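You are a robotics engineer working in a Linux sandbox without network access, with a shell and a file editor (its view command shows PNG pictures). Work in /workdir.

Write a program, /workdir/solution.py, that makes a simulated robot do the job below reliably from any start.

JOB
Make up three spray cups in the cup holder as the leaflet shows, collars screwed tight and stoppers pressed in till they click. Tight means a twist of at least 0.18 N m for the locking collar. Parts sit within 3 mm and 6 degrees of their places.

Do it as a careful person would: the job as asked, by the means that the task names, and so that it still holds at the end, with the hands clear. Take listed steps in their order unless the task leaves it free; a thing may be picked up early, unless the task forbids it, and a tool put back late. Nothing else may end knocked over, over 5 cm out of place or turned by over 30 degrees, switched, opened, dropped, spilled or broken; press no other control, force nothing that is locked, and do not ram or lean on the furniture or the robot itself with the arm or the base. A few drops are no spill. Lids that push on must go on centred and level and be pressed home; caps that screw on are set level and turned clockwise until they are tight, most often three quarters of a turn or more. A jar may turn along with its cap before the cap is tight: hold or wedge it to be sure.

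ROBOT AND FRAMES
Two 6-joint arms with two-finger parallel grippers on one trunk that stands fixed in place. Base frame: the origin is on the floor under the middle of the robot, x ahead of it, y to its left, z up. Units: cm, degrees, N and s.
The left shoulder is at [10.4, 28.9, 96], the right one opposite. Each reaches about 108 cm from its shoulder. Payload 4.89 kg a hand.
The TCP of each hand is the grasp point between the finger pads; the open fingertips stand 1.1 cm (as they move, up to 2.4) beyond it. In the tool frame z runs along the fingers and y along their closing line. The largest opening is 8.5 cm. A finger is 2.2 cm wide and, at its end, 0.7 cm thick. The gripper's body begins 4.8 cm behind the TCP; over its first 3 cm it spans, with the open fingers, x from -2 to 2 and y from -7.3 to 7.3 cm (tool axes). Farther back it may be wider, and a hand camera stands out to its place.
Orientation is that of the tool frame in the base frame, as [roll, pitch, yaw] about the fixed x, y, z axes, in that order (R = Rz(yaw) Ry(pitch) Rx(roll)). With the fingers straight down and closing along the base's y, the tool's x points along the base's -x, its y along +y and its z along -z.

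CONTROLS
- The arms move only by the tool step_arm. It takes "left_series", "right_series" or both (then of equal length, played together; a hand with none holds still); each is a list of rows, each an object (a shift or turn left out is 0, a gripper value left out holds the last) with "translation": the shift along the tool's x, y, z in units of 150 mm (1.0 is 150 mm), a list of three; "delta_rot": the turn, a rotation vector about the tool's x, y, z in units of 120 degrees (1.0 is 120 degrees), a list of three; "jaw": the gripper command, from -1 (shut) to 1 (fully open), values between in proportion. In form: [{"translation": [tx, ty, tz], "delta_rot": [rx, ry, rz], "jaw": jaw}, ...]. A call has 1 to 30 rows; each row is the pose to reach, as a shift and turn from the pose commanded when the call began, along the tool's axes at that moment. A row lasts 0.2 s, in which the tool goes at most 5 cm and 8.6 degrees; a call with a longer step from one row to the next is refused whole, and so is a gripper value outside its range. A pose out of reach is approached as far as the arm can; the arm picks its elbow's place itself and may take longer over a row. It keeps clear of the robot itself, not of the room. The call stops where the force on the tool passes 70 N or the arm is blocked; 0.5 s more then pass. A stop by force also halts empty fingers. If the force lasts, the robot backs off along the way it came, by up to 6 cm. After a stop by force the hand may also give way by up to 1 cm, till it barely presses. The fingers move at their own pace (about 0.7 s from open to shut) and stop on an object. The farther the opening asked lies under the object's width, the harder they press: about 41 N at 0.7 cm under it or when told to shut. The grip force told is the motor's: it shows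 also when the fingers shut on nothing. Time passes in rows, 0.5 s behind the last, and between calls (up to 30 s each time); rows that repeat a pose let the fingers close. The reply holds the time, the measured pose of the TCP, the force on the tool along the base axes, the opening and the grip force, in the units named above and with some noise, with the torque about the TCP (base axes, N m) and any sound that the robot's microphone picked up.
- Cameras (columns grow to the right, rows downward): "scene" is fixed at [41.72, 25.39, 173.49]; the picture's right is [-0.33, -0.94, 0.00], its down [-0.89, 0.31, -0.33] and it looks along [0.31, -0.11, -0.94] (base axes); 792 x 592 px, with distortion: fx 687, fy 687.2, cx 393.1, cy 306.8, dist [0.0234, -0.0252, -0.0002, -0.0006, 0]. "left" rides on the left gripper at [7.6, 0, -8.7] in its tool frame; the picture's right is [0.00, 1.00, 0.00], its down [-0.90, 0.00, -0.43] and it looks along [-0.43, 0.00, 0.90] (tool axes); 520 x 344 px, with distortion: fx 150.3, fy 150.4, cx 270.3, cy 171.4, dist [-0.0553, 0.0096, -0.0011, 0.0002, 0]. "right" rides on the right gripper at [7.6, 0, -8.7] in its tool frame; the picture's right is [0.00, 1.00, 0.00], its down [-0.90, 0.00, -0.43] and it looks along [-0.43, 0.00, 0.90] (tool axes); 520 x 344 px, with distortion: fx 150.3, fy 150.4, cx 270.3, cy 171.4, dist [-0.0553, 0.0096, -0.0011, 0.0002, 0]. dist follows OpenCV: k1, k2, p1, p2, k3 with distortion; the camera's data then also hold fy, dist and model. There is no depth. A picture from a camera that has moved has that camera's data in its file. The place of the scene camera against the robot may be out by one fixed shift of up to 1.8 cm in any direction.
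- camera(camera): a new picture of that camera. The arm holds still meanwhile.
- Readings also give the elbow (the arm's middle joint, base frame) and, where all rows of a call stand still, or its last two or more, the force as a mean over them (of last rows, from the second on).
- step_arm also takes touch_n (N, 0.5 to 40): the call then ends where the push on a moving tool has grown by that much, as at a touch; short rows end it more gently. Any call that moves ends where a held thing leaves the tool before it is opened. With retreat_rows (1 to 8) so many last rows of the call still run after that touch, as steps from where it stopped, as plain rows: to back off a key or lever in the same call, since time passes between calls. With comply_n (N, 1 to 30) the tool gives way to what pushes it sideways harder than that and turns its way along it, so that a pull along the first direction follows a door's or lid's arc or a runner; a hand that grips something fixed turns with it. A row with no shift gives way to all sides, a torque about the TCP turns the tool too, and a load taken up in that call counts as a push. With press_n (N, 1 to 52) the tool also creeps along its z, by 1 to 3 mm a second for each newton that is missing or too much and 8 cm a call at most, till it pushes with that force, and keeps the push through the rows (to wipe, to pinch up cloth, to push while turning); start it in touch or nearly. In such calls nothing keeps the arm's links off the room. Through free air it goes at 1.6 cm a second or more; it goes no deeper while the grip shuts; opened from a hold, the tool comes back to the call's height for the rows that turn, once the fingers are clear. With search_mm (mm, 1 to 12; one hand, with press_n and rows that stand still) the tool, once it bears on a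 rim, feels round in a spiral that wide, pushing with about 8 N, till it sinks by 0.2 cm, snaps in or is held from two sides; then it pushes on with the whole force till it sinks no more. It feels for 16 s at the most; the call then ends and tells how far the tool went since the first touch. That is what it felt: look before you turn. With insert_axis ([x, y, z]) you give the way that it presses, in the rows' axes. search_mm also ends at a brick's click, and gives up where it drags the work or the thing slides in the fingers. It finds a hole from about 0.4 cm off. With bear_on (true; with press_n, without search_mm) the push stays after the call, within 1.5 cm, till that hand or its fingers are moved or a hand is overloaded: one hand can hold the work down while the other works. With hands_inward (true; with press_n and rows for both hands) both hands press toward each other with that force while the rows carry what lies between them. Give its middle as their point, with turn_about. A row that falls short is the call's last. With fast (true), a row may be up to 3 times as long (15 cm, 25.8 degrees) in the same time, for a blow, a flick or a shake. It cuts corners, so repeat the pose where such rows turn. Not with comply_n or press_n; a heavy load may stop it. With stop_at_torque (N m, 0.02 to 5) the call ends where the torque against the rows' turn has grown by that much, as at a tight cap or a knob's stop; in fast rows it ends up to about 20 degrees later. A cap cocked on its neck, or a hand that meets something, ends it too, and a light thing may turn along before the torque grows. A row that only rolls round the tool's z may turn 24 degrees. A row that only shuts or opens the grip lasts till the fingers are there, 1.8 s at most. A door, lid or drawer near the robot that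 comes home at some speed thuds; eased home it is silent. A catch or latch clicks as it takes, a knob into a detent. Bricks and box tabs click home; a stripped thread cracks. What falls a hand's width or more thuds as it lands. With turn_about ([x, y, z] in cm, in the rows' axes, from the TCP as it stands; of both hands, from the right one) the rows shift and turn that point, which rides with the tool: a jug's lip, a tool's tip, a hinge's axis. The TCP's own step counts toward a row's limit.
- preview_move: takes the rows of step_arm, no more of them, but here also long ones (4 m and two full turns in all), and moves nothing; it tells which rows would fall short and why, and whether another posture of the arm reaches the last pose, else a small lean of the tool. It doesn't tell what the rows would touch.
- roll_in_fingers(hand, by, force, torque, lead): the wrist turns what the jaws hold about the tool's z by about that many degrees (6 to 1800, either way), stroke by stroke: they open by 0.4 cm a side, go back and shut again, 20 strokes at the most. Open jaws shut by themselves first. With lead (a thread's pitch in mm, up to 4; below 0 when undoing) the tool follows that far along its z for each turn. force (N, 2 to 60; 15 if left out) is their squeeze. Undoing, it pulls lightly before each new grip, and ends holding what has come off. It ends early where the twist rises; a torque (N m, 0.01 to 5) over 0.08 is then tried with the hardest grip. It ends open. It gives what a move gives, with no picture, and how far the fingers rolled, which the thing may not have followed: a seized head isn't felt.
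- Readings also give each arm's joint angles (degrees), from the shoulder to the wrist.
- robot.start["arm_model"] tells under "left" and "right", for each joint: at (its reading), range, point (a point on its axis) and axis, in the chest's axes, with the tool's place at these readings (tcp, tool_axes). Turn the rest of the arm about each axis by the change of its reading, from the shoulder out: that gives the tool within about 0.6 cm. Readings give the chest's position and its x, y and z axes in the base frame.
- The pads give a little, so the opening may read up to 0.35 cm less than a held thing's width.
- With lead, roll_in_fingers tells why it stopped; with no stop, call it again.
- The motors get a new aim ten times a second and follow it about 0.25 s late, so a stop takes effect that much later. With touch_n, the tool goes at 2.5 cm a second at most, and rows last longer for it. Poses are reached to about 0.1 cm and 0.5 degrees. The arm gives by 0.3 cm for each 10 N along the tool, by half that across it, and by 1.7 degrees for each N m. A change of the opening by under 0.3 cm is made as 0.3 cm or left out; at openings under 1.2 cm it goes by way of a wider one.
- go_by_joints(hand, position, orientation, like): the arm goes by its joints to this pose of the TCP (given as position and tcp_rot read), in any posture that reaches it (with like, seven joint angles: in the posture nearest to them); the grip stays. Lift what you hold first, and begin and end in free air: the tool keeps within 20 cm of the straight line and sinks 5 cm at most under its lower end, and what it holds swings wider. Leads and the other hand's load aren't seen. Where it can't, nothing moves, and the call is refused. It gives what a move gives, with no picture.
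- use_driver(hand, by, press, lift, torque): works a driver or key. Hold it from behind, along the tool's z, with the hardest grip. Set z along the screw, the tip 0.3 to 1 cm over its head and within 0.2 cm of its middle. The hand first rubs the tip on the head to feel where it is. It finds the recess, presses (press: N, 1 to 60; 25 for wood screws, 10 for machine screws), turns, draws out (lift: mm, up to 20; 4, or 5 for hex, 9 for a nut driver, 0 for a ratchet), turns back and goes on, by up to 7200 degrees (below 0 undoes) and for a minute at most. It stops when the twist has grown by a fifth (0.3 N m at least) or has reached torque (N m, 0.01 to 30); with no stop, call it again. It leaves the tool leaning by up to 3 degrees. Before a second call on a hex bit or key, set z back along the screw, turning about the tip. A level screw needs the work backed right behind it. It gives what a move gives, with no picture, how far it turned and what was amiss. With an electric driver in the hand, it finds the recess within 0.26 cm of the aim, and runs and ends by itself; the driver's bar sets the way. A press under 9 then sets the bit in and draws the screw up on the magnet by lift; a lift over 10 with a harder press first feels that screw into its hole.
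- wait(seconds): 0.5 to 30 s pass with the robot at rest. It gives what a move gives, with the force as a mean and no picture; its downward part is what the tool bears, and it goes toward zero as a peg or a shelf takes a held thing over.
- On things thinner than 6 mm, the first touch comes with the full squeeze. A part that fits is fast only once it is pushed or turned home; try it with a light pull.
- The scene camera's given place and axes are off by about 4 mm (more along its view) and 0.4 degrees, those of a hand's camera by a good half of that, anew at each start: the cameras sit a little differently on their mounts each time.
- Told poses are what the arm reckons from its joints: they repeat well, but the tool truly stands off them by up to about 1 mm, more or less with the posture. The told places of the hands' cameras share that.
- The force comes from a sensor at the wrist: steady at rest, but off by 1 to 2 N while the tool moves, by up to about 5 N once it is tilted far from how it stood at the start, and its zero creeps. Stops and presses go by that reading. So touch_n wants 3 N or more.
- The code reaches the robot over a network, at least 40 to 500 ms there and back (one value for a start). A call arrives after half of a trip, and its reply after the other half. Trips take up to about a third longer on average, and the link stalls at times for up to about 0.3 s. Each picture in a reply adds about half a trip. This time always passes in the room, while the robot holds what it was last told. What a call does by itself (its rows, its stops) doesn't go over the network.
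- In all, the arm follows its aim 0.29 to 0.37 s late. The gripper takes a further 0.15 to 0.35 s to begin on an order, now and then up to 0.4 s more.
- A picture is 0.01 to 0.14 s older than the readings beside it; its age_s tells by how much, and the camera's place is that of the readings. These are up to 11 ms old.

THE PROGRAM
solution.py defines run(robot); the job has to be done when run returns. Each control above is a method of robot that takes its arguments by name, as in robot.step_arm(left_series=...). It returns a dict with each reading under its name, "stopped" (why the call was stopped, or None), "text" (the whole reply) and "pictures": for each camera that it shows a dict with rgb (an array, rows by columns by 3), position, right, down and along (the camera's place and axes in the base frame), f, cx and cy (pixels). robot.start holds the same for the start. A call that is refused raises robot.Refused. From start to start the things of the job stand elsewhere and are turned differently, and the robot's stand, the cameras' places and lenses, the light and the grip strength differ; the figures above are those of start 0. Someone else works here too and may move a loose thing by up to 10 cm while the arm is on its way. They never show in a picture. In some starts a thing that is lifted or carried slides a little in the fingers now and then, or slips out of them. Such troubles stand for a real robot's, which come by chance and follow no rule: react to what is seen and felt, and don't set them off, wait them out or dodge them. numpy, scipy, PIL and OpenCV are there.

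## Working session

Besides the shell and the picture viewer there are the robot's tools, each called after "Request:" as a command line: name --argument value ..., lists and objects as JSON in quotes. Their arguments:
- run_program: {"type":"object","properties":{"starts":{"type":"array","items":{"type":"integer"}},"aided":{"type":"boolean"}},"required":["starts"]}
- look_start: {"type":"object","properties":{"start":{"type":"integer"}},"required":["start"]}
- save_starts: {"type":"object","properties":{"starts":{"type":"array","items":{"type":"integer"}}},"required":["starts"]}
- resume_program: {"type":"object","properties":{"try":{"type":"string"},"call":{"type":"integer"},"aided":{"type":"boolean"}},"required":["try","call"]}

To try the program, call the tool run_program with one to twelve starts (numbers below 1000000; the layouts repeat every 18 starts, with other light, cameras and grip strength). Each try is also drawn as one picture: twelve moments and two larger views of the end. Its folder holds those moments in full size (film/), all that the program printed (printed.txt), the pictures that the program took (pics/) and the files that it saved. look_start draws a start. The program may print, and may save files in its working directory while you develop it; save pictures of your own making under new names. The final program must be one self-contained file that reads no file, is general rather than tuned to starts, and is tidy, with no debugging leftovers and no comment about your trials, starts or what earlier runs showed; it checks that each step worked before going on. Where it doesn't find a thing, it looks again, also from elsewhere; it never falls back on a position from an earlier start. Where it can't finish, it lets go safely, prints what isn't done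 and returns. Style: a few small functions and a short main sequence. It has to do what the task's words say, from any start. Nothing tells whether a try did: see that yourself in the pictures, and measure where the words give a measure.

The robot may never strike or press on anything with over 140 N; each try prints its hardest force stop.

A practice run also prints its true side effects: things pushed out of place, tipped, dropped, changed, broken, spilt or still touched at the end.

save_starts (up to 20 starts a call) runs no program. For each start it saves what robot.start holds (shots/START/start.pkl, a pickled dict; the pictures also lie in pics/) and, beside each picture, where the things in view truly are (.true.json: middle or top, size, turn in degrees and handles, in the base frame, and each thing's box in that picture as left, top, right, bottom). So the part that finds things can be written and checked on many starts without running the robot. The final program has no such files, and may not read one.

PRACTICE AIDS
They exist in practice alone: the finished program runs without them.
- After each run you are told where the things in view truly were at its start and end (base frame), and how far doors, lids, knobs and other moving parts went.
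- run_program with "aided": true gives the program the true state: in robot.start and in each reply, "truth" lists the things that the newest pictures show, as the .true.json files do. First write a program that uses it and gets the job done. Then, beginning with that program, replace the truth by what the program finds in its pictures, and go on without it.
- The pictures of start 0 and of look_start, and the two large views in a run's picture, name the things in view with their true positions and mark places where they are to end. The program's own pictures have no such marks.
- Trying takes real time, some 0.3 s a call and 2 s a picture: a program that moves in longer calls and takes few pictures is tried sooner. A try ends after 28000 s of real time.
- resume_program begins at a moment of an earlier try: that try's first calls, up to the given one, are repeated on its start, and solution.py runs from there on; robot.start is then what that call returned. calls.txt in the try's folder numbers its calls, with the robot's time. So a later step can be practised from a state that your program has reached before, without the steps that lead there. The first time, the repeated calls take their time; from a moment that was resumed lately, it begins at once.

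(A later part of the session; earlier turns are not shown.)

```bash
cd /workdir; cat src/f_plan.py
```

```text
# ---------------------------------------------------------------- grips and ways

@dataclass(frozen=True)
class Grip:
    """A hold on a part: the fingers' lean from its axis, how far their tips reach past the axis and at what
    height, the width between the pads, the hand's turn about the fingers, and how much it is to be avoided."""
    lean: float
    past: float
    height: float
    width: float
    twist: float = 0
    cost: float = 0

    def poses(self, part):
        """The tool's positions and axes for this hold, from all round the part."""
        around = frame(part.axis) @ turn(np.outer(np.arange(0, 360, 10), UP))
        axes = around @ turn([0, -self.lean, 0]) @ DOWN @ turn([0, 0, self.twist])
        return part.foot + around @ [self.past, 0, self.height] - tip_length(self.width) * axes[..., 2], axes


def from_above(width, *rows):
    """Holds from which a part can be set upright; the steeper the better."""
    return [Grip(lean, past, height, width, twist, lean / 30) for lean, past, height in rows for twist in (0, 180)]


def from_aside(depth, *rows, twist=0):
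    """Holds for a part that lies, in which the pads' corners reach so deep past its axis."""
    return [Grip(lean, depth - 1.1 * abs(np.cos(np.radians(lean))), height, width, twist + flip, cost)
            for lean, height, width, cost in rows for flip in (0, 180)]


GRIPS = {
    CUP: from_above(5, (0, 0, 6), (15, 0, 6.1), (30, 0.2, 6.2), (45, 0.4, 6.2), (55, 0.6, 6.3))
    + from_aside(1.3, (70, 3.5, 4.75, 0.3), (87, 3.8, 4.75, 0), (105, 4.5, 4.75, 0.3), (120, 4.5, 4.75, 0.5), (135, 1.5, 4.5, 0.5))
    + from_aside(-0.5, (90, 3.6, 7.2, 4), twist=90),
    LINER: from_above(5, (0, 0, 6), (15, 0, 6), (30, 0.2, 6), (45, 0.4, 6), (55, 0.6, 6.1))
    + from_aside(1.2, (70, 3.5, 4.1, 0.3), (84, 3.8, 4.1, 0), (105, 4.5, 4.1, 0.3), (120, 4.5, 4.1, 0.5), (135, 1.5, 3.9, 0.5))
    + from_aside(-0.3, (90, 3.4, 6.95, 4), twist=90),
    LID: from_above(1.7, (0, 0, 2.6), (15, 0, 2.7), (30, 0.2, 2.85), (45, 0.35, 3.1)) + from_aside(1, (85, 1.2, 4.95, 0)),
    COLLAR: from_above(5.8, (0, 0, 0.4), (15, 0.1, 0.55), (30, 0.3, 0.8), (45, 0.5, 1.05), (180, 0, 1.15))
    + from_aside(1, (122, 0.5, 5.8, 0)),
    STOPPER: from_above(1.4, (0, 0, 1.45), (15, 0, 1.55), (30, -0.1, 1.65), (45, -0.2, 1.55))
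    + from_aside(0.62, (99, 2.45, 1.4, 0), (99, 1.5, 1.75, 0.3), (99, 0.5, 1.75, 0.6), (75, 0.3, 1.75, 0.6), (120, 1.9, 1.75, 0.5),
                 (140, 1.6, 1.75, 0.5)) + from_aside(0.7, (99, 1.24, 2.5, 2), twist=90),
}
LAID = {CUP: (87.4, 0), LINER: (84.4, 0), LID: (0, 30), COLLAR: (0, 65, 180), STOPPER: (99,)}
SLACK, BACK, UNSURE = 0.9, 5.0, 30


def hand_shape(opening, load=None):
    """Balls (middles in the tool frame, radii) that stand for the hand and for what it carries."""
    boxes = finger_boxes(opening) + [((6.3, 9.9), (-1.8, 1.8), (-11.6, -8)), ((-6, -3.7), (-2, 2), (-12, -8))]
    balls = [[0, 0, z, 4.5] for z in (-12.5, -15, -18, -21)]
    for box in boxes:
        behind = tip_length(opening) - box[2][1]
        step, margin = (0.55, 0) if behind < 0.1 else (1.2, 0.1) if behind < 1 else (2, 0.4)
        balls += lattice(*(np.linspace(a, b, round((b - a) / step) + 1) for a, b in box), [margin]).reshape(-1, 4).tolist()
    for height, radius in np.reshape(load.kind.slices, (-1, 2)) if load else ():
        rim = load.foot + (radius * heading(np.arange(0, 360, 30)) + height * UP) @ frame(load.axis).T
        balls += np.pad(rim, ((0, 0), (0, 1))).tolist()
    return np.array(balls)


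def clearance(arm, positions, axes, shape, solids):
    """For each pose, the least gap between the solids and the hand or wrist."""
    end, link = arm.wrist(positions, axes[..., 2])
    centre = positions - 24.2 * axes[..., 2]
    points = np.concatenate([positions[:, None] + shape[:, :3] @ axes.transpose(0, 2, 1),
                             np.stack([centre, centre - 10 * link, end], 1)], 1)
    radii = np.r_[shape[:, 3], 6, 6, 6]
    near = [solid for solid in solids if solid.distance(positions).min() < 25 or solid.distance(end).min() < 12]
    return np.min([(solid.distance(points) - radii).min(1) for solid in near], 0, initial=20)


def ways(bench, arms, part, grips, without=()):
    """For each arm and grip that can hold the part as it stands: the cost and the tool's pose of the best way."""
    solids, best = bench.solids([part, *without]), {}
    for arm, grip in itertools.product(arms, grips):
        positions, axes = grip.poses(part)
        free = arm.reaches(positions, axes) & arm.reaches(positions + 8 * UP, axes)
        free &= arm.reaches(positions - BACK * axes[..., 2], axes) & (abs(axes[:, 2, 1]) < 0.5)
        if not free.any() or (part.foot[1] - bench.middle[1]) * arm.side < -14:
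            continue
        positions, axes = positions[free], axes[free]
        shape = hand_shape(grip.width + SLACK) + [0, 0, tip_length(grip.width) - tip_length(grip.width + SLACK), 0]
        gap = clearance(arm, positions, axes, shape, solids)
        costs = (grip.cost + angle(axes[..., 2], -UP) / 60 + 2 * abs(axes[:, 2, 1]) + abs(arm.roll(positions, axes)) / 300
                 + ramp(arm.stretch(positions, axes[..., 2]), 72, 80) + 2 * ramp(gap, 0.5, 0) + 0.5 * ramp(gap, 2.5, 0))
        costs[(gap < 0.05) | (clearance(arm, positions, axes, shape, bench.floors) < 0.08)
              | (clearance(arm, positions - BACK * axes[..., 2], axes, shape, [bench.wall]) < 1)] = np.inf
        if costs.min() < np.inf:
            best[arm, grip] = costs.min(), (positions[costs.argmin()], axes[costs.argmin()])
    return best


@dataclass
class Move:
    """A way to carry a part to a goal, with the tool's poses at both ends."""
    cost: float
    arm: Arm
    grip: Grip
    part: Part
    goal: Part
    start: tuple
    end: tuple


def moves(part, starts, goal, ends):
    return [Move(starts[key][0] + ends[key][0], *key, part, goal, starts[key][1], ends[key][1]) for key in starts if key in ends]


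def free_spots(bench, part, near):
    """Level places with room round them where the part can be laid down, the nearest first and well apart."""
    spots = lattice(np.arange(bench.front + 8, bench.middle[0] + 6, 2), bench.middle[1] + np.arange(-40, 41, 2), [0]).reshape(-1, 3)
    spots[:, 2] = bench.level(spots)
    level = np.ptp(bench.level(spots[:, None] + 4.5 * heading(np.arange(0, 360, 30))), axis=1) == 0
    room = np.min([solid.distance(spots + 0.5 * UP) for solid in bench.solids([part])], 0)
    spots = spots[level & (room > part.kind.height / 2 + 2.5) & (spots[:, 2] != PLATE)]
    while len(spots):
        spot = spots[norm(spots - near).argmin()]
        spots = spots[norm(spots - spot) > 7]
        yield spot


def plan(bench, arms, seat):
    """The moves that take a loose part to the seat or, failing that, to a place from which it can go there.
    A part that lies on the holder is cleared away first."""
    parts, grips = [part for part in bench.loose if part.kind is seat.kind], GRIPS[seat.kind]
    strays = [part for part in parts if bench.plate.gaps(part.centre)[0] < 0]
    ends = ways(bench, arms, seat, grips, bench.stack_at(seat) + strays)
    options = [move for part in parts if not strays
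               for move in moves(part, ways(bench, arms, part, {grip for _, grip in ends}), seat, ends)]
    for part in () if options else strays or parts:
        starts = ways(bench, arms, part, grips)
        useful = {grip for _, grip in [*starts, *ends]}
        for spot in itertools.islice(free_spots(bench, part, seat.foot - [11, 0, 0]), 8 if starts else 0):
            for goal in poses(part.kind, spot, spot[2], LAID[part.kind]):
                between = ways(bench, arms, goal, useful, [part])
                onward = min([move.cost for move in moves(goal, between, seat, ends)],
                             default=UNSURE if norm(goal.centre - part.centre) > 4 else np.inf)
                options += [replace(move, cost=move.cost + onward) for move in moves(part, starts, goal, between)]
            if any(move.cost < UNSURE for move in options):
                break
    return [move for move in options if move.cost < np.inf]


def detour(bench, arm, end):
    """The poses that lead a load along the front of the holder instead of across it."""
    way = arm.path(arm.pose, end, 1.5)
    places = np.array([arm.load.moved(*pose).centre for pose in way])
    across = np.flatnonzero((bench.plate.gaps(places)[0] < 2) & (norm(places[:, :2] - places[-1, :2]) > 4))
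    for i in across[[0, -1]] if len(across) and np.ptp(places[across, 1]) > 3 else ():
        position = way[i][0] + [bench.middle[0] - 7.5 - places[i, 0], 0, 0]
        yield position, arm.axes_at(position, way[i][1][:, 2], arm.roll(*way[i]))


def route(bench, arm, end, opening):
    """The poses at which a clear way to the end pose bends: it rises, goes across above the parts and comes down."""
    shape = hand_shape(opening, arm.load)
    solids = bench.solids() + [Solid(np.zeros(3), [300, 300, 82.4], np.eye(3))]
    corners = [arm.pose, *(detour(bench, arm, end) if arm.load else ()), end]
    for height in np.arange(84, 112, 1.5):
        bends = [arm.drawn_in(np.maximum(position, [-np.inf, -np.inf, height]), axes) for position, axes in corners]
        positions, axes = map(np.array, zip(bends[0], *(pose for leg in zip(bends, bends[1:]) for pose in arm.path(*leg, 1.5))))
        if clearance(arm, positions, axes, shape, solids).min() > 0.8:
            return bends
    raise Trouble(f"no clear way for the {arm.name} arm")


def strokes(bench, arm, part):
    """Clear, level strokes of the shut fingertips that push the part into the open: the cost and both end poses of each."""
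    shape, solids = hand_shape(0), bench.solids([part]) + bench.floors
    leans = turn([0 * UP, *15 * heading(np.arange(0, 360, 90))])
    for way in heading(np.arange(0, 360, 30)) @ bench.plate.axes.T:
        reach = 1.6 + part.kind.height / 2 * abs(way @ part.axis) + part.kind.radius * norm(np.cross(way, part.axis))
        spot, across = np.r_[part.centre[:2], BOARD] + (1 + reach) * way, np.cross(UP, way)
        if min(bench.leaflet.distance(spot), bench.wall.distance(spot), spot[0] - bench.front - 6) < 1:
            continue
        room = min(3, bench.plate.gaps(spot)[0], *(solid.gaps(spot)[0] for solid in solids if solid.round))
        axes = np.concatenate([leans @ np.c_[way, across, UP] @ turn(yaw * UP) @ DOWN for yaw in (0, 90, 180, 270)])
        for side, rise in itertools.product((-0.7, 0, 0.7), np.linspace(0.3, part.centre[2] - part.lowest + 0.5, 5)):
            tips = np.r_[part.centre[:2], part.lowest + rise] + side * across + np.linspace(-1, 0.4, 8)[:, None, None] * reach * way
            line = tips - tip_length(0) * axes[..., 2]
            gaps = np.min([clearance(arm, positions, axes, shape, solids) * arm.reaches(positions, axes)
                           for positions in (*line, *(line[0] + height * UP for height in (3, 6, 9)))], 0)
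            best = gaps.argmax()
            if gaps[best] > 0.1:
                yield rise + abs(side) + way[0] - room, (line[0, best], axes[best]), (line[-1, best], axes[best])
```

```bash
cd /workdir; cat src/g_job.py
```

```text
# ---------------------------------------------------------------- the job

# The ring that shows from above on a stack of 0 to 5 parts: its height, then the arguments of find_ring.
MARKS = [(RING, RING_RADII, 0.43, 3), (82.2, (2.42, 2.2, 2.68), 0.08), (82.3, (2.25, 1.9, 2.65), 0.39, 3),
         *[(85.2, (0.63, 0.41), 0.13)] * 2, (86.9,)]
ABOVE = Grip(0, -7.6, 3.5, 6, 180), Grip(20, -3.7, 3.5, 6, 180, 0.3)
SWEEPS = ((-6, 19), (-6, 38), (5, 38), (5, 19)), ((-14, 30), (-1, 41), (1, 28), (2, 6), (-12, 4))
NUDGES = np.array([0 * UP, *0.16 * heading([0, 180, 60, 240, 120, 300]), *0.3 * heading(np.arange(12) * 210),
                   *0.45 * heading([0, 180])])
TIGHT = 0.3


class Job:
    """The steps of the job, done with both arms."""

    def __init__(self, robot):
        readings = dict(robot.start)
        self.arms = [Arm(robot, name, readings) for name in ("left", "right")]
        self.bench, self.dice = None, np.random.default_rng(0)
        self.setbacks, self.misses, self.tried = 0, 0, Counter()

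    def other(self, arm):
        return self.arms[arm is self.arms[0]]

    def go(self, arm, position, axes, opening=None):
        """Takes the hand to the pose through free air."""
        bends = route(self.bench, arm, (position, axes), max(opening or 0, arm.opening)) if self.bench else ()
        for pose in *bends, (position, axes):
            if arm.off(*pose) > 0.25 or (opening is not None and abs(opening - arm.opening) > 0.3):
                sinks = pose[0][2] < min(arm.pose[0][2] - 1, 90)
                may_roll = arm.load and arm.load.moved(*arm.pose).tilt > 45
                stopped = arm.move(*pose, opening, 2 if may_roll else 4.7, **({"touch_n": 15} if sinks else {}))
                if stopped or (arm.load and not arm.holds):
                    raise Trouble(stopped or "the part slipped out")
        if arm.off(position, axes) > 0.6:
            raise Trouble(f"the {arm.name} arm fell short")

    def park(self, arm):
        """Takes the hand out of the other's way."""
        self.go(arm, arm.rings[1] * [1, 1, 0] + [-10, 38 * arm.side, 98], DOWN)

    def sweep(self, arm, offsets):
        """Views of the arm's side of the bench."""
        views = []
        for x, y in offsets:
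            self.go(arm, *arm.drawn_in(arm.rings[1] * [1, 1, 0] + [x, y * arm.side, 96], DOWN), 8.5)
            views.append(arm.look())
        self.park(arm)
        return views

    def calibrate(self, arm):
        """Finds the holder and calibrates the arm's camera on its rings; returns the first view."""
        for x, y in (75, 18), (62, 8), (82, 5):
            self.go(arm, *arm.drawn_in(np.array([x, y * arm.side, 106]), DOWN))
            views = [arm.look()]
            rings = find_holder(views[0])
            if rings is not None:
                break
        else:
            raise Trouble("the holder is not in sight")
        place = rings[1] * [1, 1, 0] + [-5, 3 * arm.side, 89]
        self.go(arm, place + 12 * UP, DOWN)
        self.go(arm, place, DOWN)
        for roll in -135, -45, 45, 135:
            arm.roll_to(roll)
            views.append(arm.look())
        arm.roll_to(0)
        arm.mount, arm.rings = calibrate(views, rings)
        self.go(arm, place + 7 * UP, DOWN)
        return views[0]

    def set_up(self):
        for arm in self.arms:
            self.go(arm, np.array([65, 30 * arm.side, 106]), DOWN, 8.5)
        views = []
        for arm in self.arms:
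            views += [self.calibrate(arm), *self.sweep(arm, SWEEPS[0])]
        self.bench = Bench(np.mean([arm.rings for arm in self.arms], 0), views)
        self.bench.find_parts(views)

    def survey(self):
        """Finds the loose parts anew; where one is missing, looks from more places."""
        views = []
        for offsets in SWEEPS:
            for arm in self.arms:
                self.park(self.other(arm))
                views += self.sweep(arm, offsets)
            self.bench.find_parts(views, thorough=offsets is SWEEPS[-1])
            if self.bench.complete:
                return

    def review(self, kind):
        """Takes note of parts, up to this kind, that have fallen into their places."""
        for index, stack in enumerate(self.bench.stacks):
            if len(stack) <= KINDS.index(kind):
                arm = self.nearest(self.bench.rings[index])
                stack.append(self.bench.seat(index))
                try:
                    self.sight(arm, index)
                except Trouble:
                    stack.pop()

    def look_down(self, arm, point):
        """A view of the point from straight above, if the hand can get there."""
        options = ways(self.bench, [arm], Part(CUP, point, UP), ABOVE)
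        if options:
            self.go(arm, *min(options.values(), key=lambda way: way[0])[1], 7)
            return arm.look()

    def sight(self, arm, index):
        """The middle of the top of the stack, as the arm's camera sees it."""
        stack = self.bench.stacks[index]
        height, *mark = MARKS[len(stack)]
        expected = np.r_[arm.rings[index, :2], height]
        view = self.look_down(arm, expected)
        centre = view and (find_ring(view, expected, *mark) if mark else expected)
        if centre is None or norm(centre - expected) > 0.32 + 0.06 * len(stack) or any(
                coverage(top, view, top.kind.colour) < 0.7 for top in stack[-1:]):
            raise Misplaced("the top of the stack is not as it should be")
        if stack:
            top = fit(stack[-1], [view], FIXED, (3, 3, 3))
            centre += top.match ** 2 * (top.foot - centre)
        return centre[:2]

    def approach(self, move):
        """Brings the open hand near the part and looks again; tells whether the part lies as it was thought to."""
        bench, arm, part = self.bench, move.arm, move.part
        position, axes = move.start
        slanted = part.tilt > 20 or angle(axes[:, 2], -UP) > 20
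        above = slanted and self.look_down(arm, part.centre + (part.centre[2] - part.lowest) * UP)
        reach = (16, 0.1, 0.1, 0)[min(self.setbacks, 3)]
        watched = [other for other in bench.loose if norm(other.centre - part.centre) < reach]
        if not (above and gone(watched, above)):
            self.go(arm, position - BACK * axes[:, 2], axes, min(move.grip.width + 2.5, 8.5))
        views = [view for view in (above, arm.look()) if view]
        if gone(watched, views[0]):
            raise Trouble("a part is no longer where it was")
        others = [other for other in bench.parts if other is not part]
        seen = identify(part.kind, part.centre, bench.support(part.centre, part.kind), [*views, *part.views][:4], others, part)
        same = norm(seen.centre - part.centre) < 0.6 and angle(seen.axis, part.axis) < 15
        part.foot, part.axis, part.views = seen.foot, seen.axis, seen.views
        return same

    def pick(self, move):
        arm, part, grip = move.arm, move.part, move.grip
        self.tried[grip.lean, grip.height] += 1
        self.misses += 1
        positions, axes = grip.poses(part)
        nearest = np.einsum("nij,ij->n", axes, move.start[1]).argmax()
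        position, axes = positions[nearest], axes[nearest]
        arm.move(position - (BACK - 1) * axes[:, 2], axes, grip.width + SLACK)
        if arm.move(position, axes, pace=0.4, touch_n=6):
            raise Trouble(f"the hand met something at the {part.kind.name}")
        arm.grip(grip.width - 0.8)
        leeway = (0.4 if part.kind is STOPPER else 0.2) + 0.1 * self.misses
        if not arm.holds or abs(arm.opening + part.kind.give - grip.width) > leeway:
            raise Trouble(f"the {part.kind.name} is not in the fingers as it should be")
        self.misses = 0
        self.bench.loose.remove(part)
        arm.load, arm.errand = part.within(*arm.pose), move
        arm.shift(2 * UP, pace=1)

    def lower(self, arm, goal, axes):
        """Lowers the load until it touches; tells how far above the goal it then is."""
        arm.move(*arm.over(goal, -0.25, axes), pace=0.15, touch_n=4)
        if not arm.holds:
            raise Trouble("the part slipped out")
        return arm.load.moved(*arm.pose).foot[2] - goal.foot[2]

    def release(self, arm):
        arm.grip(arm.errand.grip.width + SLACK)
        arm.load = None
        arm.shift(UP - BACK * arm.pose[1][:, 2], pace=2)

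    def lay_down(self, arm, goal, axes):
        """Sets the load down on the bench, to be taken up again; it may have swung round in the fingers."""
        self.go(arm, *arm.over(goal, 5.5, axes))
        self.lower(arm, goal, axes)
        self.release(arm)
        self.bench.loose.append(identify(goal.kind, goal.centre, self.bench.level(goal.centre), [arm.look()], (), goal))

    def insert(self, arm, goal, top, axes):
        """Lowers the load from above the top into its seat; where it bears on a rim, tries again a little to the side.
        A liner sags in a slanting grip and swings at a touch: it is aimed to allow for that, tried once, and let go early."""
        nudges = NUDGES
        if goal.kind is LINER:
            slant = axes[:, 2] * [1, 1, 0]
            goal = replace(goal, foot=goal.foot + (1.25 + 1.1 * norm(slant)) * UP - 0.25 * slant)
            nudges = NUDGES[[self.setbacks]]
        rise = top + 1.3 - goal.foot[2]
        self.go(arm, *arm.over(goal, rise, axes))
        for nudge in nudges @ frame(unit(np.cross(axes[:, 1], UP)))[:, ::-1].T:
            aim = replace(goal, foot=goal.foot + nudge)
            arm.move(*arm.over(aim, rise, axes), pace=0.5)
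            short = self.lower(arm, aim, axes)
            if short < (0.6 if goal.kind is COLLAR else 0.45):
                return self.release(arm)
            rise = short + 0.7
            arm.shift(0.7 * UP, pace=0.3)
        raise Trouble(f"the {goal.kind.name} does not go in")

    def price(self, move):
        """The move's cost; after a setback, grips that were tried cost more and chance has a say."""
        return move.cost + self.setbacks * (self.dice.random() + 2 * self.tried[move.grip.lean, move.grip.height])

    def bring(self, index):
        """Moves a loose part onto the stack, or nearer to that end."""
        bench, seat = self.bench, self.bench.seat(index)
        move = min(plan(bench, self.arms, seat), key=self.price, default=None)
        if not move or self.misses > 2:
            self.misses = 0
            for part in [move.part] if move else [part for part in bench.loose if part.kind is seat.kind]:
                self.shove(part)
            raise Trouble(f"no way to bring a {seat.kind.name} to the holder")
        arm = move.arm
        self.park(self.other(arm))
        if move.goal is seat:
            seat.foot[:2] = self.sight(arm, index)
        if not self.approach(move):
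            return
        self.pick(move)
        if move.goal is not seat:
            return self.lay_down(arm, move.goal, move.end[1])
        self.insert(arm, seat, bench.top(index), move.end[1])
        bench.stacks[index].append(seat)
        if seat.kind in (CUP, LINER, LID):
            self.sight(arm, index)

    def shove(self, part):
        """Pushes a part that can't be gripped into the open."""
        arm = self.nearest(part.centre)
        options = list(strokes(self.bench, arm, part))
        if options:
            _, start, end = min(options, key=lambda option: option[0] + 1.5 * self.setbacks * self.dice.random())
            self.go(arm, *start, 0)
            arm.move(*end, pace=0.5, touch_n=9)
            arm.shift(0.4 * unit(start[0] - end[0]))

    def recover(self, kind):
        """Looks at everything anew. A missing cup or liner may lie on the holder, where it hardly shows: that is raked."""
        self.let_go()
        self.review(kind)
        self.survey()
        if kind.colour == "pale" and count(self.bench.parts, kind) < 3:
            for point in np.linspace(*self.bench.rings[::2], 5):
                self.shove(Part(UNSEEN, point + 0.2 * UP, UP))
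            self.review(kind)
            self.survey()

    def install(self, kind, index):
        """Builds the stack up to a part of this kind; after a setback it looks again and goes on from what it finds."""
        self.setbacks, self.tried, stack = 0, Counter(), self.bench.stacks[index]
        finish = {COLLAR: self.screw, STOPPER: self.press}.get(kind, lambda index: None)
        while self.setbacks < 10:
            try:
                if self.setbacks:
                    self.recover(kind)
                for _ in range(6):
                    if len(stack) <= KINDS.index(kind):
                        self.bring(index)
                    if len(stack) > KINDS.index(kind):
                        return finish(index)
            except Trouble as trouble:
                print(f"{kind.name} {index + 1}: {trouble}")
                screwed_on = kind is STOPPER and stack[-1].kind is COLLAR
                if isinstance(trouble, Misplaced) and stack and not screwed_on:
                    stack.pop()
            self.setbacks += 1
        raise Trouble(f"{kind.name} {index + 1} could not be put in place")

    def let_go(self):
        """Puts back what a hand still carries, opens the hands and backs them off."""
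        for arm in self.arms:
            if arm.load and arm.holds:
                with contextlib.suppress(Trouble):
                    self.lay_down(arm, arm.errand.part, arm.errand.start[1])
            arm.load = None
            if arm.opening < 7:
                arm.grip(arm.opening + 1.2)
            if arm.pose[0][2] < 88:
                arm.shift(-4 * arm.pose[1][:, 2], touch_n=15)

    def nearest(self, point):
        """The arm that comes straight down on the point with most ease; the other is sent out of its way."""
        arm = min(self.arms, key=lambda arm: arm.stretch(point + 10 * UP, -UP))
        self.park(self.other(arm))
        return arm

    def turn_collar(self, arm, place, roll, work):
        """Grips the collar with the last joint at that angle, does the work, lets go and gives the work's result."""
        arm.roll_to(roll)
        if arm.move(place, arm.axes_at(place, -UP, roll), pace=0.5, touch_n=8):
            raise Misplaced("the hand met something at the collar")
        arm.grip(0)
        if not 5.5 < arm.opening < 6.1:
            raise Misplaced("the collar is not on its cup")
        result = work()
        arm.grip(7)
        arm.move(place + 2.6 * UP, arm.axes_at(place, -UP, arm.roll(*arm.pose)))
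        return result

    def tighten(self, arm, degrees):
        """Turns until the collar resists, then a little further; tells whether the twist was enough."""
        rest = arm.read("moment")[2]
        if arm.spin(degrees, 2, stop_at_torque=0.25):
            for _ in range(4):
                arm.spin(2.5, 1)
                if abs(arm.read("moment")[2] - rest) > TIGHT:
                    return True
        return False

    def screw(self, index):
        """Runs the collar down with one hand, then tightens it while the other holds the cup."""
        arm = self.nearest(self.bench.rings[index])
        helper = self.other(arm)
        place = np.r_[self.sight(arm, index), 84.05]
        self.go(arm, place + 2.6 * UP, arm.axes_at(place, -UP, 0), 7)
        for degrees in 325, 160:
            self.turn_collar(arm, place, -165, lambda: arm.spin(degrees, 14, press_n=13, stop_at_torque=0.3))
        bearing = -10 * helper.side
        far = arm.roll(place, turn((bearing + 180) * UP) @ DOWN)
        first, last = max(((max(far + k - 35, -168), min(far + k + 35, 168)) for k in (-360, 0, 360)), key=np.diff)
        arm.roll_to(first)
        axes = turn(bearing * UP) @ turn([0, -58, 0]) @ DOWN
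        hold = place + helper.rings[index] - arm.rings[index] - 5.35 * UP + 0.3 * heading(bearing) - 2.2 * axes[:, 2]
        self.go(helper, hold - 12 * axes[:, 2], axes, 6.2)
        if helper.move(hold - 5.5 * axes[:, 2], axes) or helper.move(hold, axes, pace=0.5, touch_n=8):
            raise Trouble("the hand met something at the cup")
        helper.grip(0)
        tight = any(self.turn_collar(arm, place, first, lambda: self.tighten(arm, min(last - first - 10, 58))) for _ in range(16))
        helper.grip(6.2)
        helper.shift(-12 * axes[:, 2], pace=2)
        self.park(helper)
        if not tight:
            raise Trouble("the collar does not get tight")

    def clicked(self):
        """Whether a click has been heard for each stopper that is in a spout."""
        return sum(arm.snaps for arm in self.arms) >= sum(len(stack) == len(KINDS) for stack in self.bench.stacks)

    def press(self, index):
        """Presses the stopper with the shut fingertips until it clicks."""
        arm = self.nearest(self.bench.rings[index])
        place = np.r_[self.bench.stacks[index][-1].foot[:2], 89.35]
        self.go(arm, place + 1.5 * UP, arm.axes_at(place, -UP, 0), 0)
        touched = arm.shift(-2.1 * UP, pace=0.2, touch_n=4)
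        for force in 25, 34, 44:
            if touched and not self.clicked():
                arm.step([{}] * 8, press_n=force)
        arm.shift(5 * UP)
        if not self.clicked():
            raise Misplaced("the stopper did not click")


def run(robot):
    job = Job(robot)
    steps = [(kind, index) for kind in KINDS for index in ((0, 1, 2) if kind in (CUP, LINER) else (2, 1, 0))]
    try:
        job.set_up()
        while steps:
            job.install(*steps[0])
            steps.pop(0)
    except (Trouble, robot.Refused, IndexError, ValueError) as trouble:
        print(f"Stopped: {trouble}. Not done:", ", ".join(f"{kind.name} {index + 1}" for kind, index in steps))
    with contextlib.suppress(Trouble, robot.Refused):
        job.let_go()
        for arm in job.arms if job.bench else ():
            job.park(arm)
```

```bash
cd /workdir; cat src/a_base.py src/b_arm.py
```

```text
"""Makes up three lined spray cups in the holder: cups, liners, lids, collars, stoppers.

Lengths are in cm, angles in degrees, forces in N; poses are in the robot's base frame.
"""
import contextlib
import itertools
from collections import Counter
from dataclasses import dataclass, replace

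import cv2
import numpy as np
from scipy import ndimage, optimize, stats
from scipy.spatial.transform import Rotation

UP = np.array([0.0, 0.0, 1.0])
DOWN = np.diag([-1.0, 1.0, -1.0])
BENCH, BOARD, PLATE, RING = 74.0, 75.2, 75.0, 77.25
RING_PITCH, RING_RADII = 8.8, (2.58, 2.13, 3.03)


class Trouble(Exception):
    """A step did not work."""


class Misplaced(Trouble):
    """The top part of a stack does not sit as it should."""


def norm(v):
    return np.linalg.norm(v, axis=-1)


def unit(v):
    return v / np.maximum(norm(v), 1e-9)[..., None]


def turn(vector):
    """The rotation matrix of a rotation vector in degrees."""
    return Rotation.from_rotvec(vector, degrees=True).as_matrix()


def angle(a, b):
    return np.degrees(np.arccos(np.clip(np.sum(a * b, -1), -1, 1)))


def heading(degrees):
    a = np.radians(degrees)
    return np.stack([np.cos(a), np.sin(a), 0 * a], -1)


SPOKES = heading(np.arange(0, 360, 10))


def frame(axis):
    """Axes (as columns) whose third is the given one and whose second is level."""
    x, y, z = axis
    cos, sin = np.array([x + 1e-7, y]) / np.hypot(x + 1e-7, y)
    return np.array([[cos * z, -sin, x], [sin * z, cos, y], [-cos * x - sin * y, 0, z]])


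def swing(start, end):
    """The shortest rotation that takes one direction to another."""
    return turn(angle(start, end) * unit(np.cross(start, end)))


def lattice(*axes):
    return np.stack(np.meshgrid(*axes, indexing="ij"), -1)


def ramp(values, low, high):
    return np.clip((values - low) / (high - low), 0, 1)


def tip_length(opening):
    """How far the fingertips stand beyond the TCP."""
    return 5.7 * np.sqrt(1 - ((opening / 2 - 0.57) / 5.7) ** 2) - 3.26


def finger_boxes(opening):
    """The fingers and their links as boxes (x, y and z ranges) in the tool frame."""
    gap, tip = opening / 2, tip_length(opening)
    half = [((-1.1, 1.1), (gap, gap + 0.75), (tip - 0.7, tip)),
            ((-1.1, 1.1), (gap, gap + 1.35), (tip - 3.7, tip - 0.7)),
            ((-1.4, 1.4), (gap, gap + 3.1), (tip - 5.7, tip - 3.5)),
            ((-2.0, 2.0), (max(gap - 1.5, 0), gap + 1.5), (tip - 5.7, tip - 3.8)),
            ((-2.0, 2.0), (0, min(gap + 4.5, 7.3)), (-9.0, max(tip - 5.7, -4.8)))]
    return half + [(x, (-y[1], -y[0]), z) for x, y, z in half]


# ---------------------------------------------------------------- the arms

class Arm:
    """One arm: its kinematics and its moves."""

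    def __init__(self, robot, name, readings):
        self.robot, self.name, self.readings = robot, name, readings
        self.side = 1 if name == "left" else -1
        self.base = np.add(robot.start["arm_model"][name]["point"][0], readings["chest position"])
        self.mount, self.bench_tone, self.rings = np.zeros(6), None, None
        self.load, self.errand, self.snaps = None, None, 0

    def read(self, what):
        return np.array(self.readings[f"{self.name}_{what}"])

    @property
    def pose(self):
        return self.read("position"), Rotation.from_euler("xyz", self.read("tcp_rot"), degrees=True).as_matrix()

    @property
    def opening(self):
        return float(self.read("opening"))

    @property
    def holds(self):
        return self.read("finger_force") > 2

    def wrist(self, position, along):
        """The forearm's end and the direction of the link after it, for tool places and directions."""
        centre = position - 24.2 * along - self.base
        radius = np.maximum(np.hypot(centre[..., 0], centre[..., 1]), 14)
        plane = np.degrees(np.arctan2(centre[..., 1], centre[..., 0]) + self.side * np.arcsin(13.35 / radius))
        normal = heading(plane + 90)
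        link = unit(np.cross(along, normal))
        return self.base + centre - 10 * link + self.side * 13.35 * normal, link

    def stretch(self, position, along):
        return np.linalg.norm(self.wrist(position, along)[0] - self.base, axis=-1)

    def roll(self, position, axes):
        """The angle of the last joint, counted about the tool's z."""
        link = self.wrist(position, axes[..., 2])[1]
        return np.degrees(np.arctan2(np.sum(axes[..., 1] * link, -1), -np.sum(axes[..., 0] * link, -1)))

    def reaches(self, position, axes):
        along = axes[..., 2]
        return ((self.stretch(position, along) < 80) & (angle(along, -UP) < 61) & (abs(self.roll(position, axes)) < 169)
                & (self.wrist(position, along)[0][..., 0] > 24))

    def drawn_in(self, position, axes):
        """The pose, moved toward the arm's base as far as is needed to reach it."""
        while self.stretch(position, axes[:, 2]) > 80:
            position = position + 0.5 * unit(self.base - position) * [1, 1, 0]
        return position, axes

    def off(self, position, axes):
        """How far the tool is from the pose; five degrees count as a centimetre."""
        return max(norm(position - self.pose[0]), angle(axes.T, self.pose[1].T).max() / 5)

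    def axes_at(self, position, along, roll):
        link = self.wrist(position, along)[1]
        return np.stack([-link, np.cross(link, along), along], -1) @ turn([0, 0, roll])

    def path(self, start, end, pace):
        """Poses on a straight line, with the last joint kept inside its range."""
        rolls = self.roll(*start), self.roll(*end)
        tilt = angle(start[1][:, 2], end[1][:, 2])
        sweep = np.hypot(rolls[1] - rolls[0], tilt)
        count = int(max(np.linalg.norm(end[0] - start[0]) / pace, sweep / 7.5)) + 1
        while True:
            poses = [start]
            for s in np.arange(1, count + 1) / count:
                position = start[0] + s * (end[0] - start[0])
                along = unit(start[1][:, 2] + s * (end[1][:, 2] - start[1][:, 2]))
                poses.append((position, self.axes_at(position, along, rolls[0] + s * (rolls[1] - rolls[0]))))
            axes = Rotation.from_matrix([pose[1] for pose in poses])
            if np.degrees((axes[:-1].inv() * axes[1:]).magnitude()).max() < 8.2:
                return poses[1:]
            count += 1

    def step(self, rows, **options):
        self.readings.update(self.robot.step_arm(**{f"{self.name}_series": rows}, **options))
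        self.snaps += "snap" in self.readings["text"]
        return self.readings["stopped"]

    def move(self, position, axes, opening=None, pace=4.7, **options):
        """Goes straight to the pose; returns why it stopped early, if it did."""
        poses = [self.pose, *self.path(self.pose, (position, axes), pace)]
        jaw = {} if opening is None else {"jaw": min(opening / 4.25 - 1, 1.0)}
        while len(poses) > 1:
            (origin, start), rows = poses[0], []
            for position, axes in poses[1:31]:
                rotation = Rotation.from_matrix(start.T @ axes).as_rotvec(degrees=True)
                if np.linalg.norm(rotation) > 170:
                    break
                rows.append({"translation": ((position - origin) @ start / 15).tolist(),
                             "delta_rot": (rotation / 120).tolist(), **jaw})
            if self.step(rows, **options):
                return self.readings["stopped"]
            poses = poses[len(rows):]

    def over(self, goal, height, axes):
        """The tool's pose, near these axes, that holds the load so high above its goal."""
        axes = swing(axes @ self.load.axis, goal.axis) @ axes
        return goal.foot + height * UP - axes @ self.load.foot, axes

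    def look(self):
        return View(self.robot.camera(camera=self.name)["pictures"][self.name], self)

    def shift(self, offset, **options):
        position, axes = self.pose
        return self.move(position + offset, axes, **options)

    def grip(self, opening):
        for _ in range(3):
            if not self.step([{"jaw": min(opening / 4.25 - 1, 1.0)}] * 4):
                break

    def spin(self, degrees, pace=23, **options):
        count = int(np.ceil(abs(degrees) / pace))
        return self.step([{"delta_rot": [0, 0, degrees * (i + 1) / count / 120]} for i in range(count)], **options)

    def roll_to(self, roll):
        if abs(roll - self.roll(*self.pose)) > 2:
            self.spin(roll - self.roll(*self.pose))
```

```bash
cd /workdir; ls runs/048_start3001/pics | grep png | sed -n 15,45p | tr '\n' ' '; ls runs/048_start3001/film; sed -n 80,150p runs/048_start3001/calls.txt | tr '\n' ';'; cat dev/conv.py; cat dev/slips.py; cat dev/hooks.py; cat dev/mk.sh
```

```text
040_right.png 043_right.png 045_right.png 050_right.png 052_right.png 055_right.png 057_right.png 064_left.png 069_left.png 090_left.png 093_left.png 097_left.png 1000_left.png 1003_right.png 1005_right.png 1007_right.png 1009_right.png 1012_left.png 1014_left.png 1017_left.png 1019_left.png 1021_left.png 1024_right.png 1026_right.png 1028_right.png 1030_right.png 1032_right.png 1064_left.png 1067_left.png 1069_left.png 1071_left.png 00_0s.png
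01_50s.png
02_126s.png
03_238s.png
04_413s.png
05_647s.png
06_939s.png
07_1172s.png
08_1456s.png
09_1911s.png
10_2363s.png
11_2889s.png
80 156.4 s step_arm;81 158.3 s step_arm;82 159.7 s step_arm;83 160.8 s step_arm;84 162.2 s step_arm;85 163.6 s step_arm;86 164.7 s step_arm;87 167.4 s step_arm;88 168.3 s step_arm;89 174.6 s step_arm;90 176.7 s step_arm;91 178.1 s step_arm;92 179.4 s step_arm;93 183.3 s step_arm;94 183.5 s camera;95 201.3 s step_arm;96 202.6 s step_arm;97 202.8 s camera;98 204.4 s step_arm;99 206.6 s step_arm;100 208.7 s step_arm;101 208.9 s camera;102 210.7 s step_arm;103 213.4 s step_arm;104 215.6 s step_arm;105 216.9 s step_arm;106 218.5 s step_arm;107 221.3 s step_arm;108 223.1 s step_arm;109 225.6 s step_arm;110 227.1 s step_arm;111 237.4 s step_arm;112 237.6 s camera;113 239.3 s step_arm;114 241.2 s step_arm;115 241.3 s camera;116 243.1 s step_arm;117 243.3 s camera;118 244.7 s step_arm;119 244.9 s camera;120 246.8 s step_arm;121 247.0 s camera;122 249.0 s step_arm;123 250.8 s step_arm;124 250.9 s camera;125 252.8 s step_arm;126 252.9 s camera;127 254.3 s step_arm;128 254.5 s camera;129 257.2 s step_arm;130 257.3 s camera;131 260.2 s step_arm;132 261.2 s step_arm;133 270.2 s step_arm;134 270.4 s camera;135 272.0 s step_arm;136 272.1 s camera;137 273.7 s step_arm;138 273.9 s camera;139 276.6 s step_arm;140 276.7 s camera;141 278.4 s step_arm;142 278.5 s camera;143 281.8 s step_arm;144 283.0 s step_arm;145 283.1 s camera;146 284.8 s step_arm;147 284.9 s camera;148 287.2 s step_arm;149 287.3 s camera;150 289.1 s step_arm;# makes shots.pkl for an unaided tidy run out of its pictures
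import sys,json,glob,pickle,re,shutil,os,cv2,numpy as np
from scipy.spatial.transform import Rotation
for run in sys.argv[1:]:
    d=f'/workdir/runs/{run}'; n=run.split('start')[1]
    st=pickle.load(open(f'/workdir/shots/{n}/start.pkl','rb')); P=st.pop('pictures'); pickle.dump(st,open(d+'/start.pkl','wb'))
    mount={}
    for c in('left','right'):
        R=Rotation.from_euler('xyz',st[c+'_tcp_rot'],degrees=True).as_matrix(); p=P[c]
        mount[c]=((np.array(p['position'])-st[c+'_position'])@R, np.array([p[k] for k in('right','down','along')])@R)
    cams=[int(l.split()[0]) for l in open(d+'/calls.txt') if l.strip().endswith('camera')]
    fs=sorted([f for f in glob.glob(d+'/pics/*.png') if '/000_' not in f],key=lambda f:int(os.path.basename(f).split('_')[0]))
    print(len(cams),len(fs)); S=[]
    for k,(f,call) in enumerate(zip(fs,cams)):
        c=f.split('_')[-1][:-4]; pic=json.load(open(f[:-4]+'.json')); pic['rgb']=cv2.imencode('.png',cv2.imread(f)[...,::-1])[1]
        A=np.array([pic[k] for k in('right','down','along')]); R=Rotation.from_matrix(A.T@mount[c][1]); pos=pic['position']-R.as_matrix()@mount[c][0]
        survey=abs(pos[2]-96)<.2 and R.as_matrix()[2,2]<-.999
        S.append({'cam':c,'pic':pic,'n':call,'tag':'set_up' if k<18 else 'survey' if survey else 'other',c+'_position':pos.tolist(),c+'_tcp_rot':R.as_euler('xyz',degrees=True).tolist(),c+'_opening':8.5 if k<18 or survey else 7.0,'truth':[]})
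    pickle.dump(S,open(d+'/shots.pkl','wb')); open(d+'/log.txt','w').write('')
import glob,re,sys,numpy as np
n=0
for f in sorted(glob.glob(f'runs/{sys.argv[1]}_start*/log.txt')):
    L=open(f).read().split('\n')
    if any('DROP' in l for l in L) or not any('PLAN' in l for l in L): continue
    n+=1
    for i,l in enumerate(L):
        if l.startswith('#') or 'left the tool' not in l: continue
        plan=[x for x in L[:i] if 'PLAN' in x][-1]; nxt=([x for x in L[i:] if re.search('PLAN|STRAY|UNSEEN|ADOPT',x)] or [''])[0]
        m=re.search(r'PLAN (\w+) .*?\] (\d+) (\w+) lean (\S+) h (\S+)',plan); pos=re.search(r'\[(.*?)\]',l)[1]
        hold=[x for x in L[:i] if re.search(r' o \S+ \S+',x)][-1]; since=len([x for x in L[L.index(plan):i] if 'lowered' in x])
        print(f[5:-8],m[1],'lean',m[4],'at',pos,'rows',l.split()[4],'touch' if 'touch_n' in l else '',re.search(r'row \d+',l)[0],'grip',re.search(r' o (\S+ \S+)',hold)[1],'lowerings',since,'|',re.sub(r'# t\d+ c\d+ ','',nxt)[:48],'FAIL' if any('ot finished' in x or 'Stopped:' in x for x in L) else '')
print(n,'runs')


# ---- dev hooks
np.set_printoptions(precision=2,suppress=True,linewidth=200)
_NAMES={CUP:'outer cup',LINER:'cup liner',LID:'strainer lid',COLLAR:'locking collar',STOPPER:'spout stopper'}
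def _t(p):
    c=[t for t in PROXY.truth or [] if t['name']==_NAMES[p.kind]]
    if not c: return '-'
    t=min(c,key=lambda t:norm(p.centre-t['centre'])); return f"err {p.centre-t['centre']} tilt {p.tilt:.0f}/{t['tilt']}"
def _hook(cls,name,before=None,after=None):
    f=getattr(cls,name) if cls else globals()[name]
    def g(*a,**k):
        old=PROXY.tag; PROXY.tag=name
        if before: before(*a,**k)
        try: r=f(*a,**k)
        finally: PROXY.tag=old
        if after: after(r,*a,**k)
        return r
    setattr(cls,name,g) if cls else globals().__setitem__(name,g)
def _n(*a): PROXY.note(f"t{PROXY.last['clock']:.0f} c{PROXY.n}",*a)
def _pose(arm,p): return f"tilt {angle(p[1][:,2],-UP):.0f} roll {arm.roll(*p):.0f}"
def _plan(j,m): _n('PLAN',m.part.kind.name,m.part.centre,f'{m.part.tilt:.0f}',m.arm.name,'lean',m.grip.lean,'h',m.grip.height,'tw',m.grip.twist,f'cost {m.cost:.1f}','|',_pose(m.arm,m.start),'->',m.goal.centre,_pose(m.arm,m.end),'' if norm(j.bench.rings[:,:2]-m.goal.foot[:2]).min()<1 else 'STAGE')
_hook(Bench,'find_parts',after=lambda r,b,v,**k:_n('FOUND',' '.join(f"{k.name}:{sum(p.kind is k for p in b.loose)}" for k in KINDS),'sock',len(b.sockets),'minmatch',round(min([p.match for p in b.loose],default=0),2)))
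def _ring(c,view,guess,radii=RING_RADII,*a):
    PROXY.score=None if c is None else round(float(ring_scores(view,c[None],radii)[0][0]),2)
_hook(None,'find_ring',after=_ring)
_hook(Job,'sight',after=lambda c,j,arm,i:_n('sight',arm.name,i,len(j.bench.stacks[i]),c-arm.rings[i,:2],PROXY.score,_t(replace(j.bench.stacks[i][-1],foot=np.r_[c[:2],j.bench.stacks[i][-1].foot[2]])) if j.bench.stacks[i] else arm.rings[i]))
_hook(Job,'approach',before=_plan,after=lambda r,j,m:_n('approach',r,f'{m.part.match:.2f}',_t(m.part)))
_hook(Job,'pick',after=lambda r,j,m:_n('picked',round(m.arm.opening+m.part.kind.give-m.grip.width,2),m.arm.read('finger_force')))
def _pre(j,a,*k):
    if PROXY.truth is not None: PROXY.camera(camera=a.name); _n('load',_t(a.load.moved(*a.pose)))
_hook(Job,'lower',before=_pre,after=lambda r,j,a,g,*k:_n('lowered short',np.round(r,2),'F',a.read('contact_force'),'BLOCKED' if r>.45 else ''))
_hook(Job,'tighten',after=lambda r,j,a,d:_n('tighten',r,a.read('moment')[2]))
_hook(Job,'screw',after=lambda r,j,i:_n('screwed'))
_hook(Job,'press',after=lambda r,j,i:_n('pressed'))
_hook(Job,'survey',before=lambda j:PROXY.seen.clear(),after=lambda r,j:_near(r,j)); _hook(Job,'set_up'); _hook(Job,'lay_down')
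_print=print
def print(*a,**k):
    _print(*a,**k)
    if 'file' not in k: _n('PRINT',*a)
def _near(r,j):
    m=j.bench.middle*[1,1,0]
    for t in PROXY.seen.values():
        if t['name'] in _NAMES.values():
            known=[p for p in j.bench.parts if _NAMES.get(p.kind)==t['name'] and norm(p.centre-t['centre'])<.7]
            at=np.subtract(t['centre'],m)
            if not known: _n('UNSEEN',t['name'],at,t['tilt'])
            elif known[0] in j.bench.loose and abs(at[0])<7 and abs(at[1])<15: _n('STRAY',t['name'],at,_t2(known[0],t),f'{known[0].match:.2f}')
    for p in j.bench.loose:
        if PROXY.seen and not any(_NAMES[p.kind]==t['name'] and norm(p.centre-t['centre'])<.7 for t in PROXY.seen.values()): _n('GHOST',p.kind.name,p.centre-m,f'{p.tilt:.0f} {p.match:.2f}')
def _t2(p,t): return f"err {p.centre-t['centre']} tilt {p.tilt:.0f}/{t['tilt']}"
_hook(Job,'review',before=lambda j,k:setattr(PROXY,'was',[len(s) for s in j.bench.stacks]),after=lambda r,j,k:PROXY.was!=[len(s) for s in j.bench.stacks] and _n('ADOPTED',PROXY.was,[len(s) for s in j.bench.stacks]))
_hook(Job,'shove',before=lambda j,p:_n('SHOVE',p.kind.name[:7],p.centre-j.bench.middle*[1,1,0]))
cd /workdir; if [ -n "$1" ]; then (cat src/*.py dev/hooks.py; sed "s/_STRESS_/$1/" dev/stress.py; cat dev/wrap.py) > solution.py; else cat src/*.py dev/hooks.py dev/wrap.py > solution.py; fi
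python -c "import ast;ast.parse(open('solution.py').read())"; cat src/*.py | wc -l
```

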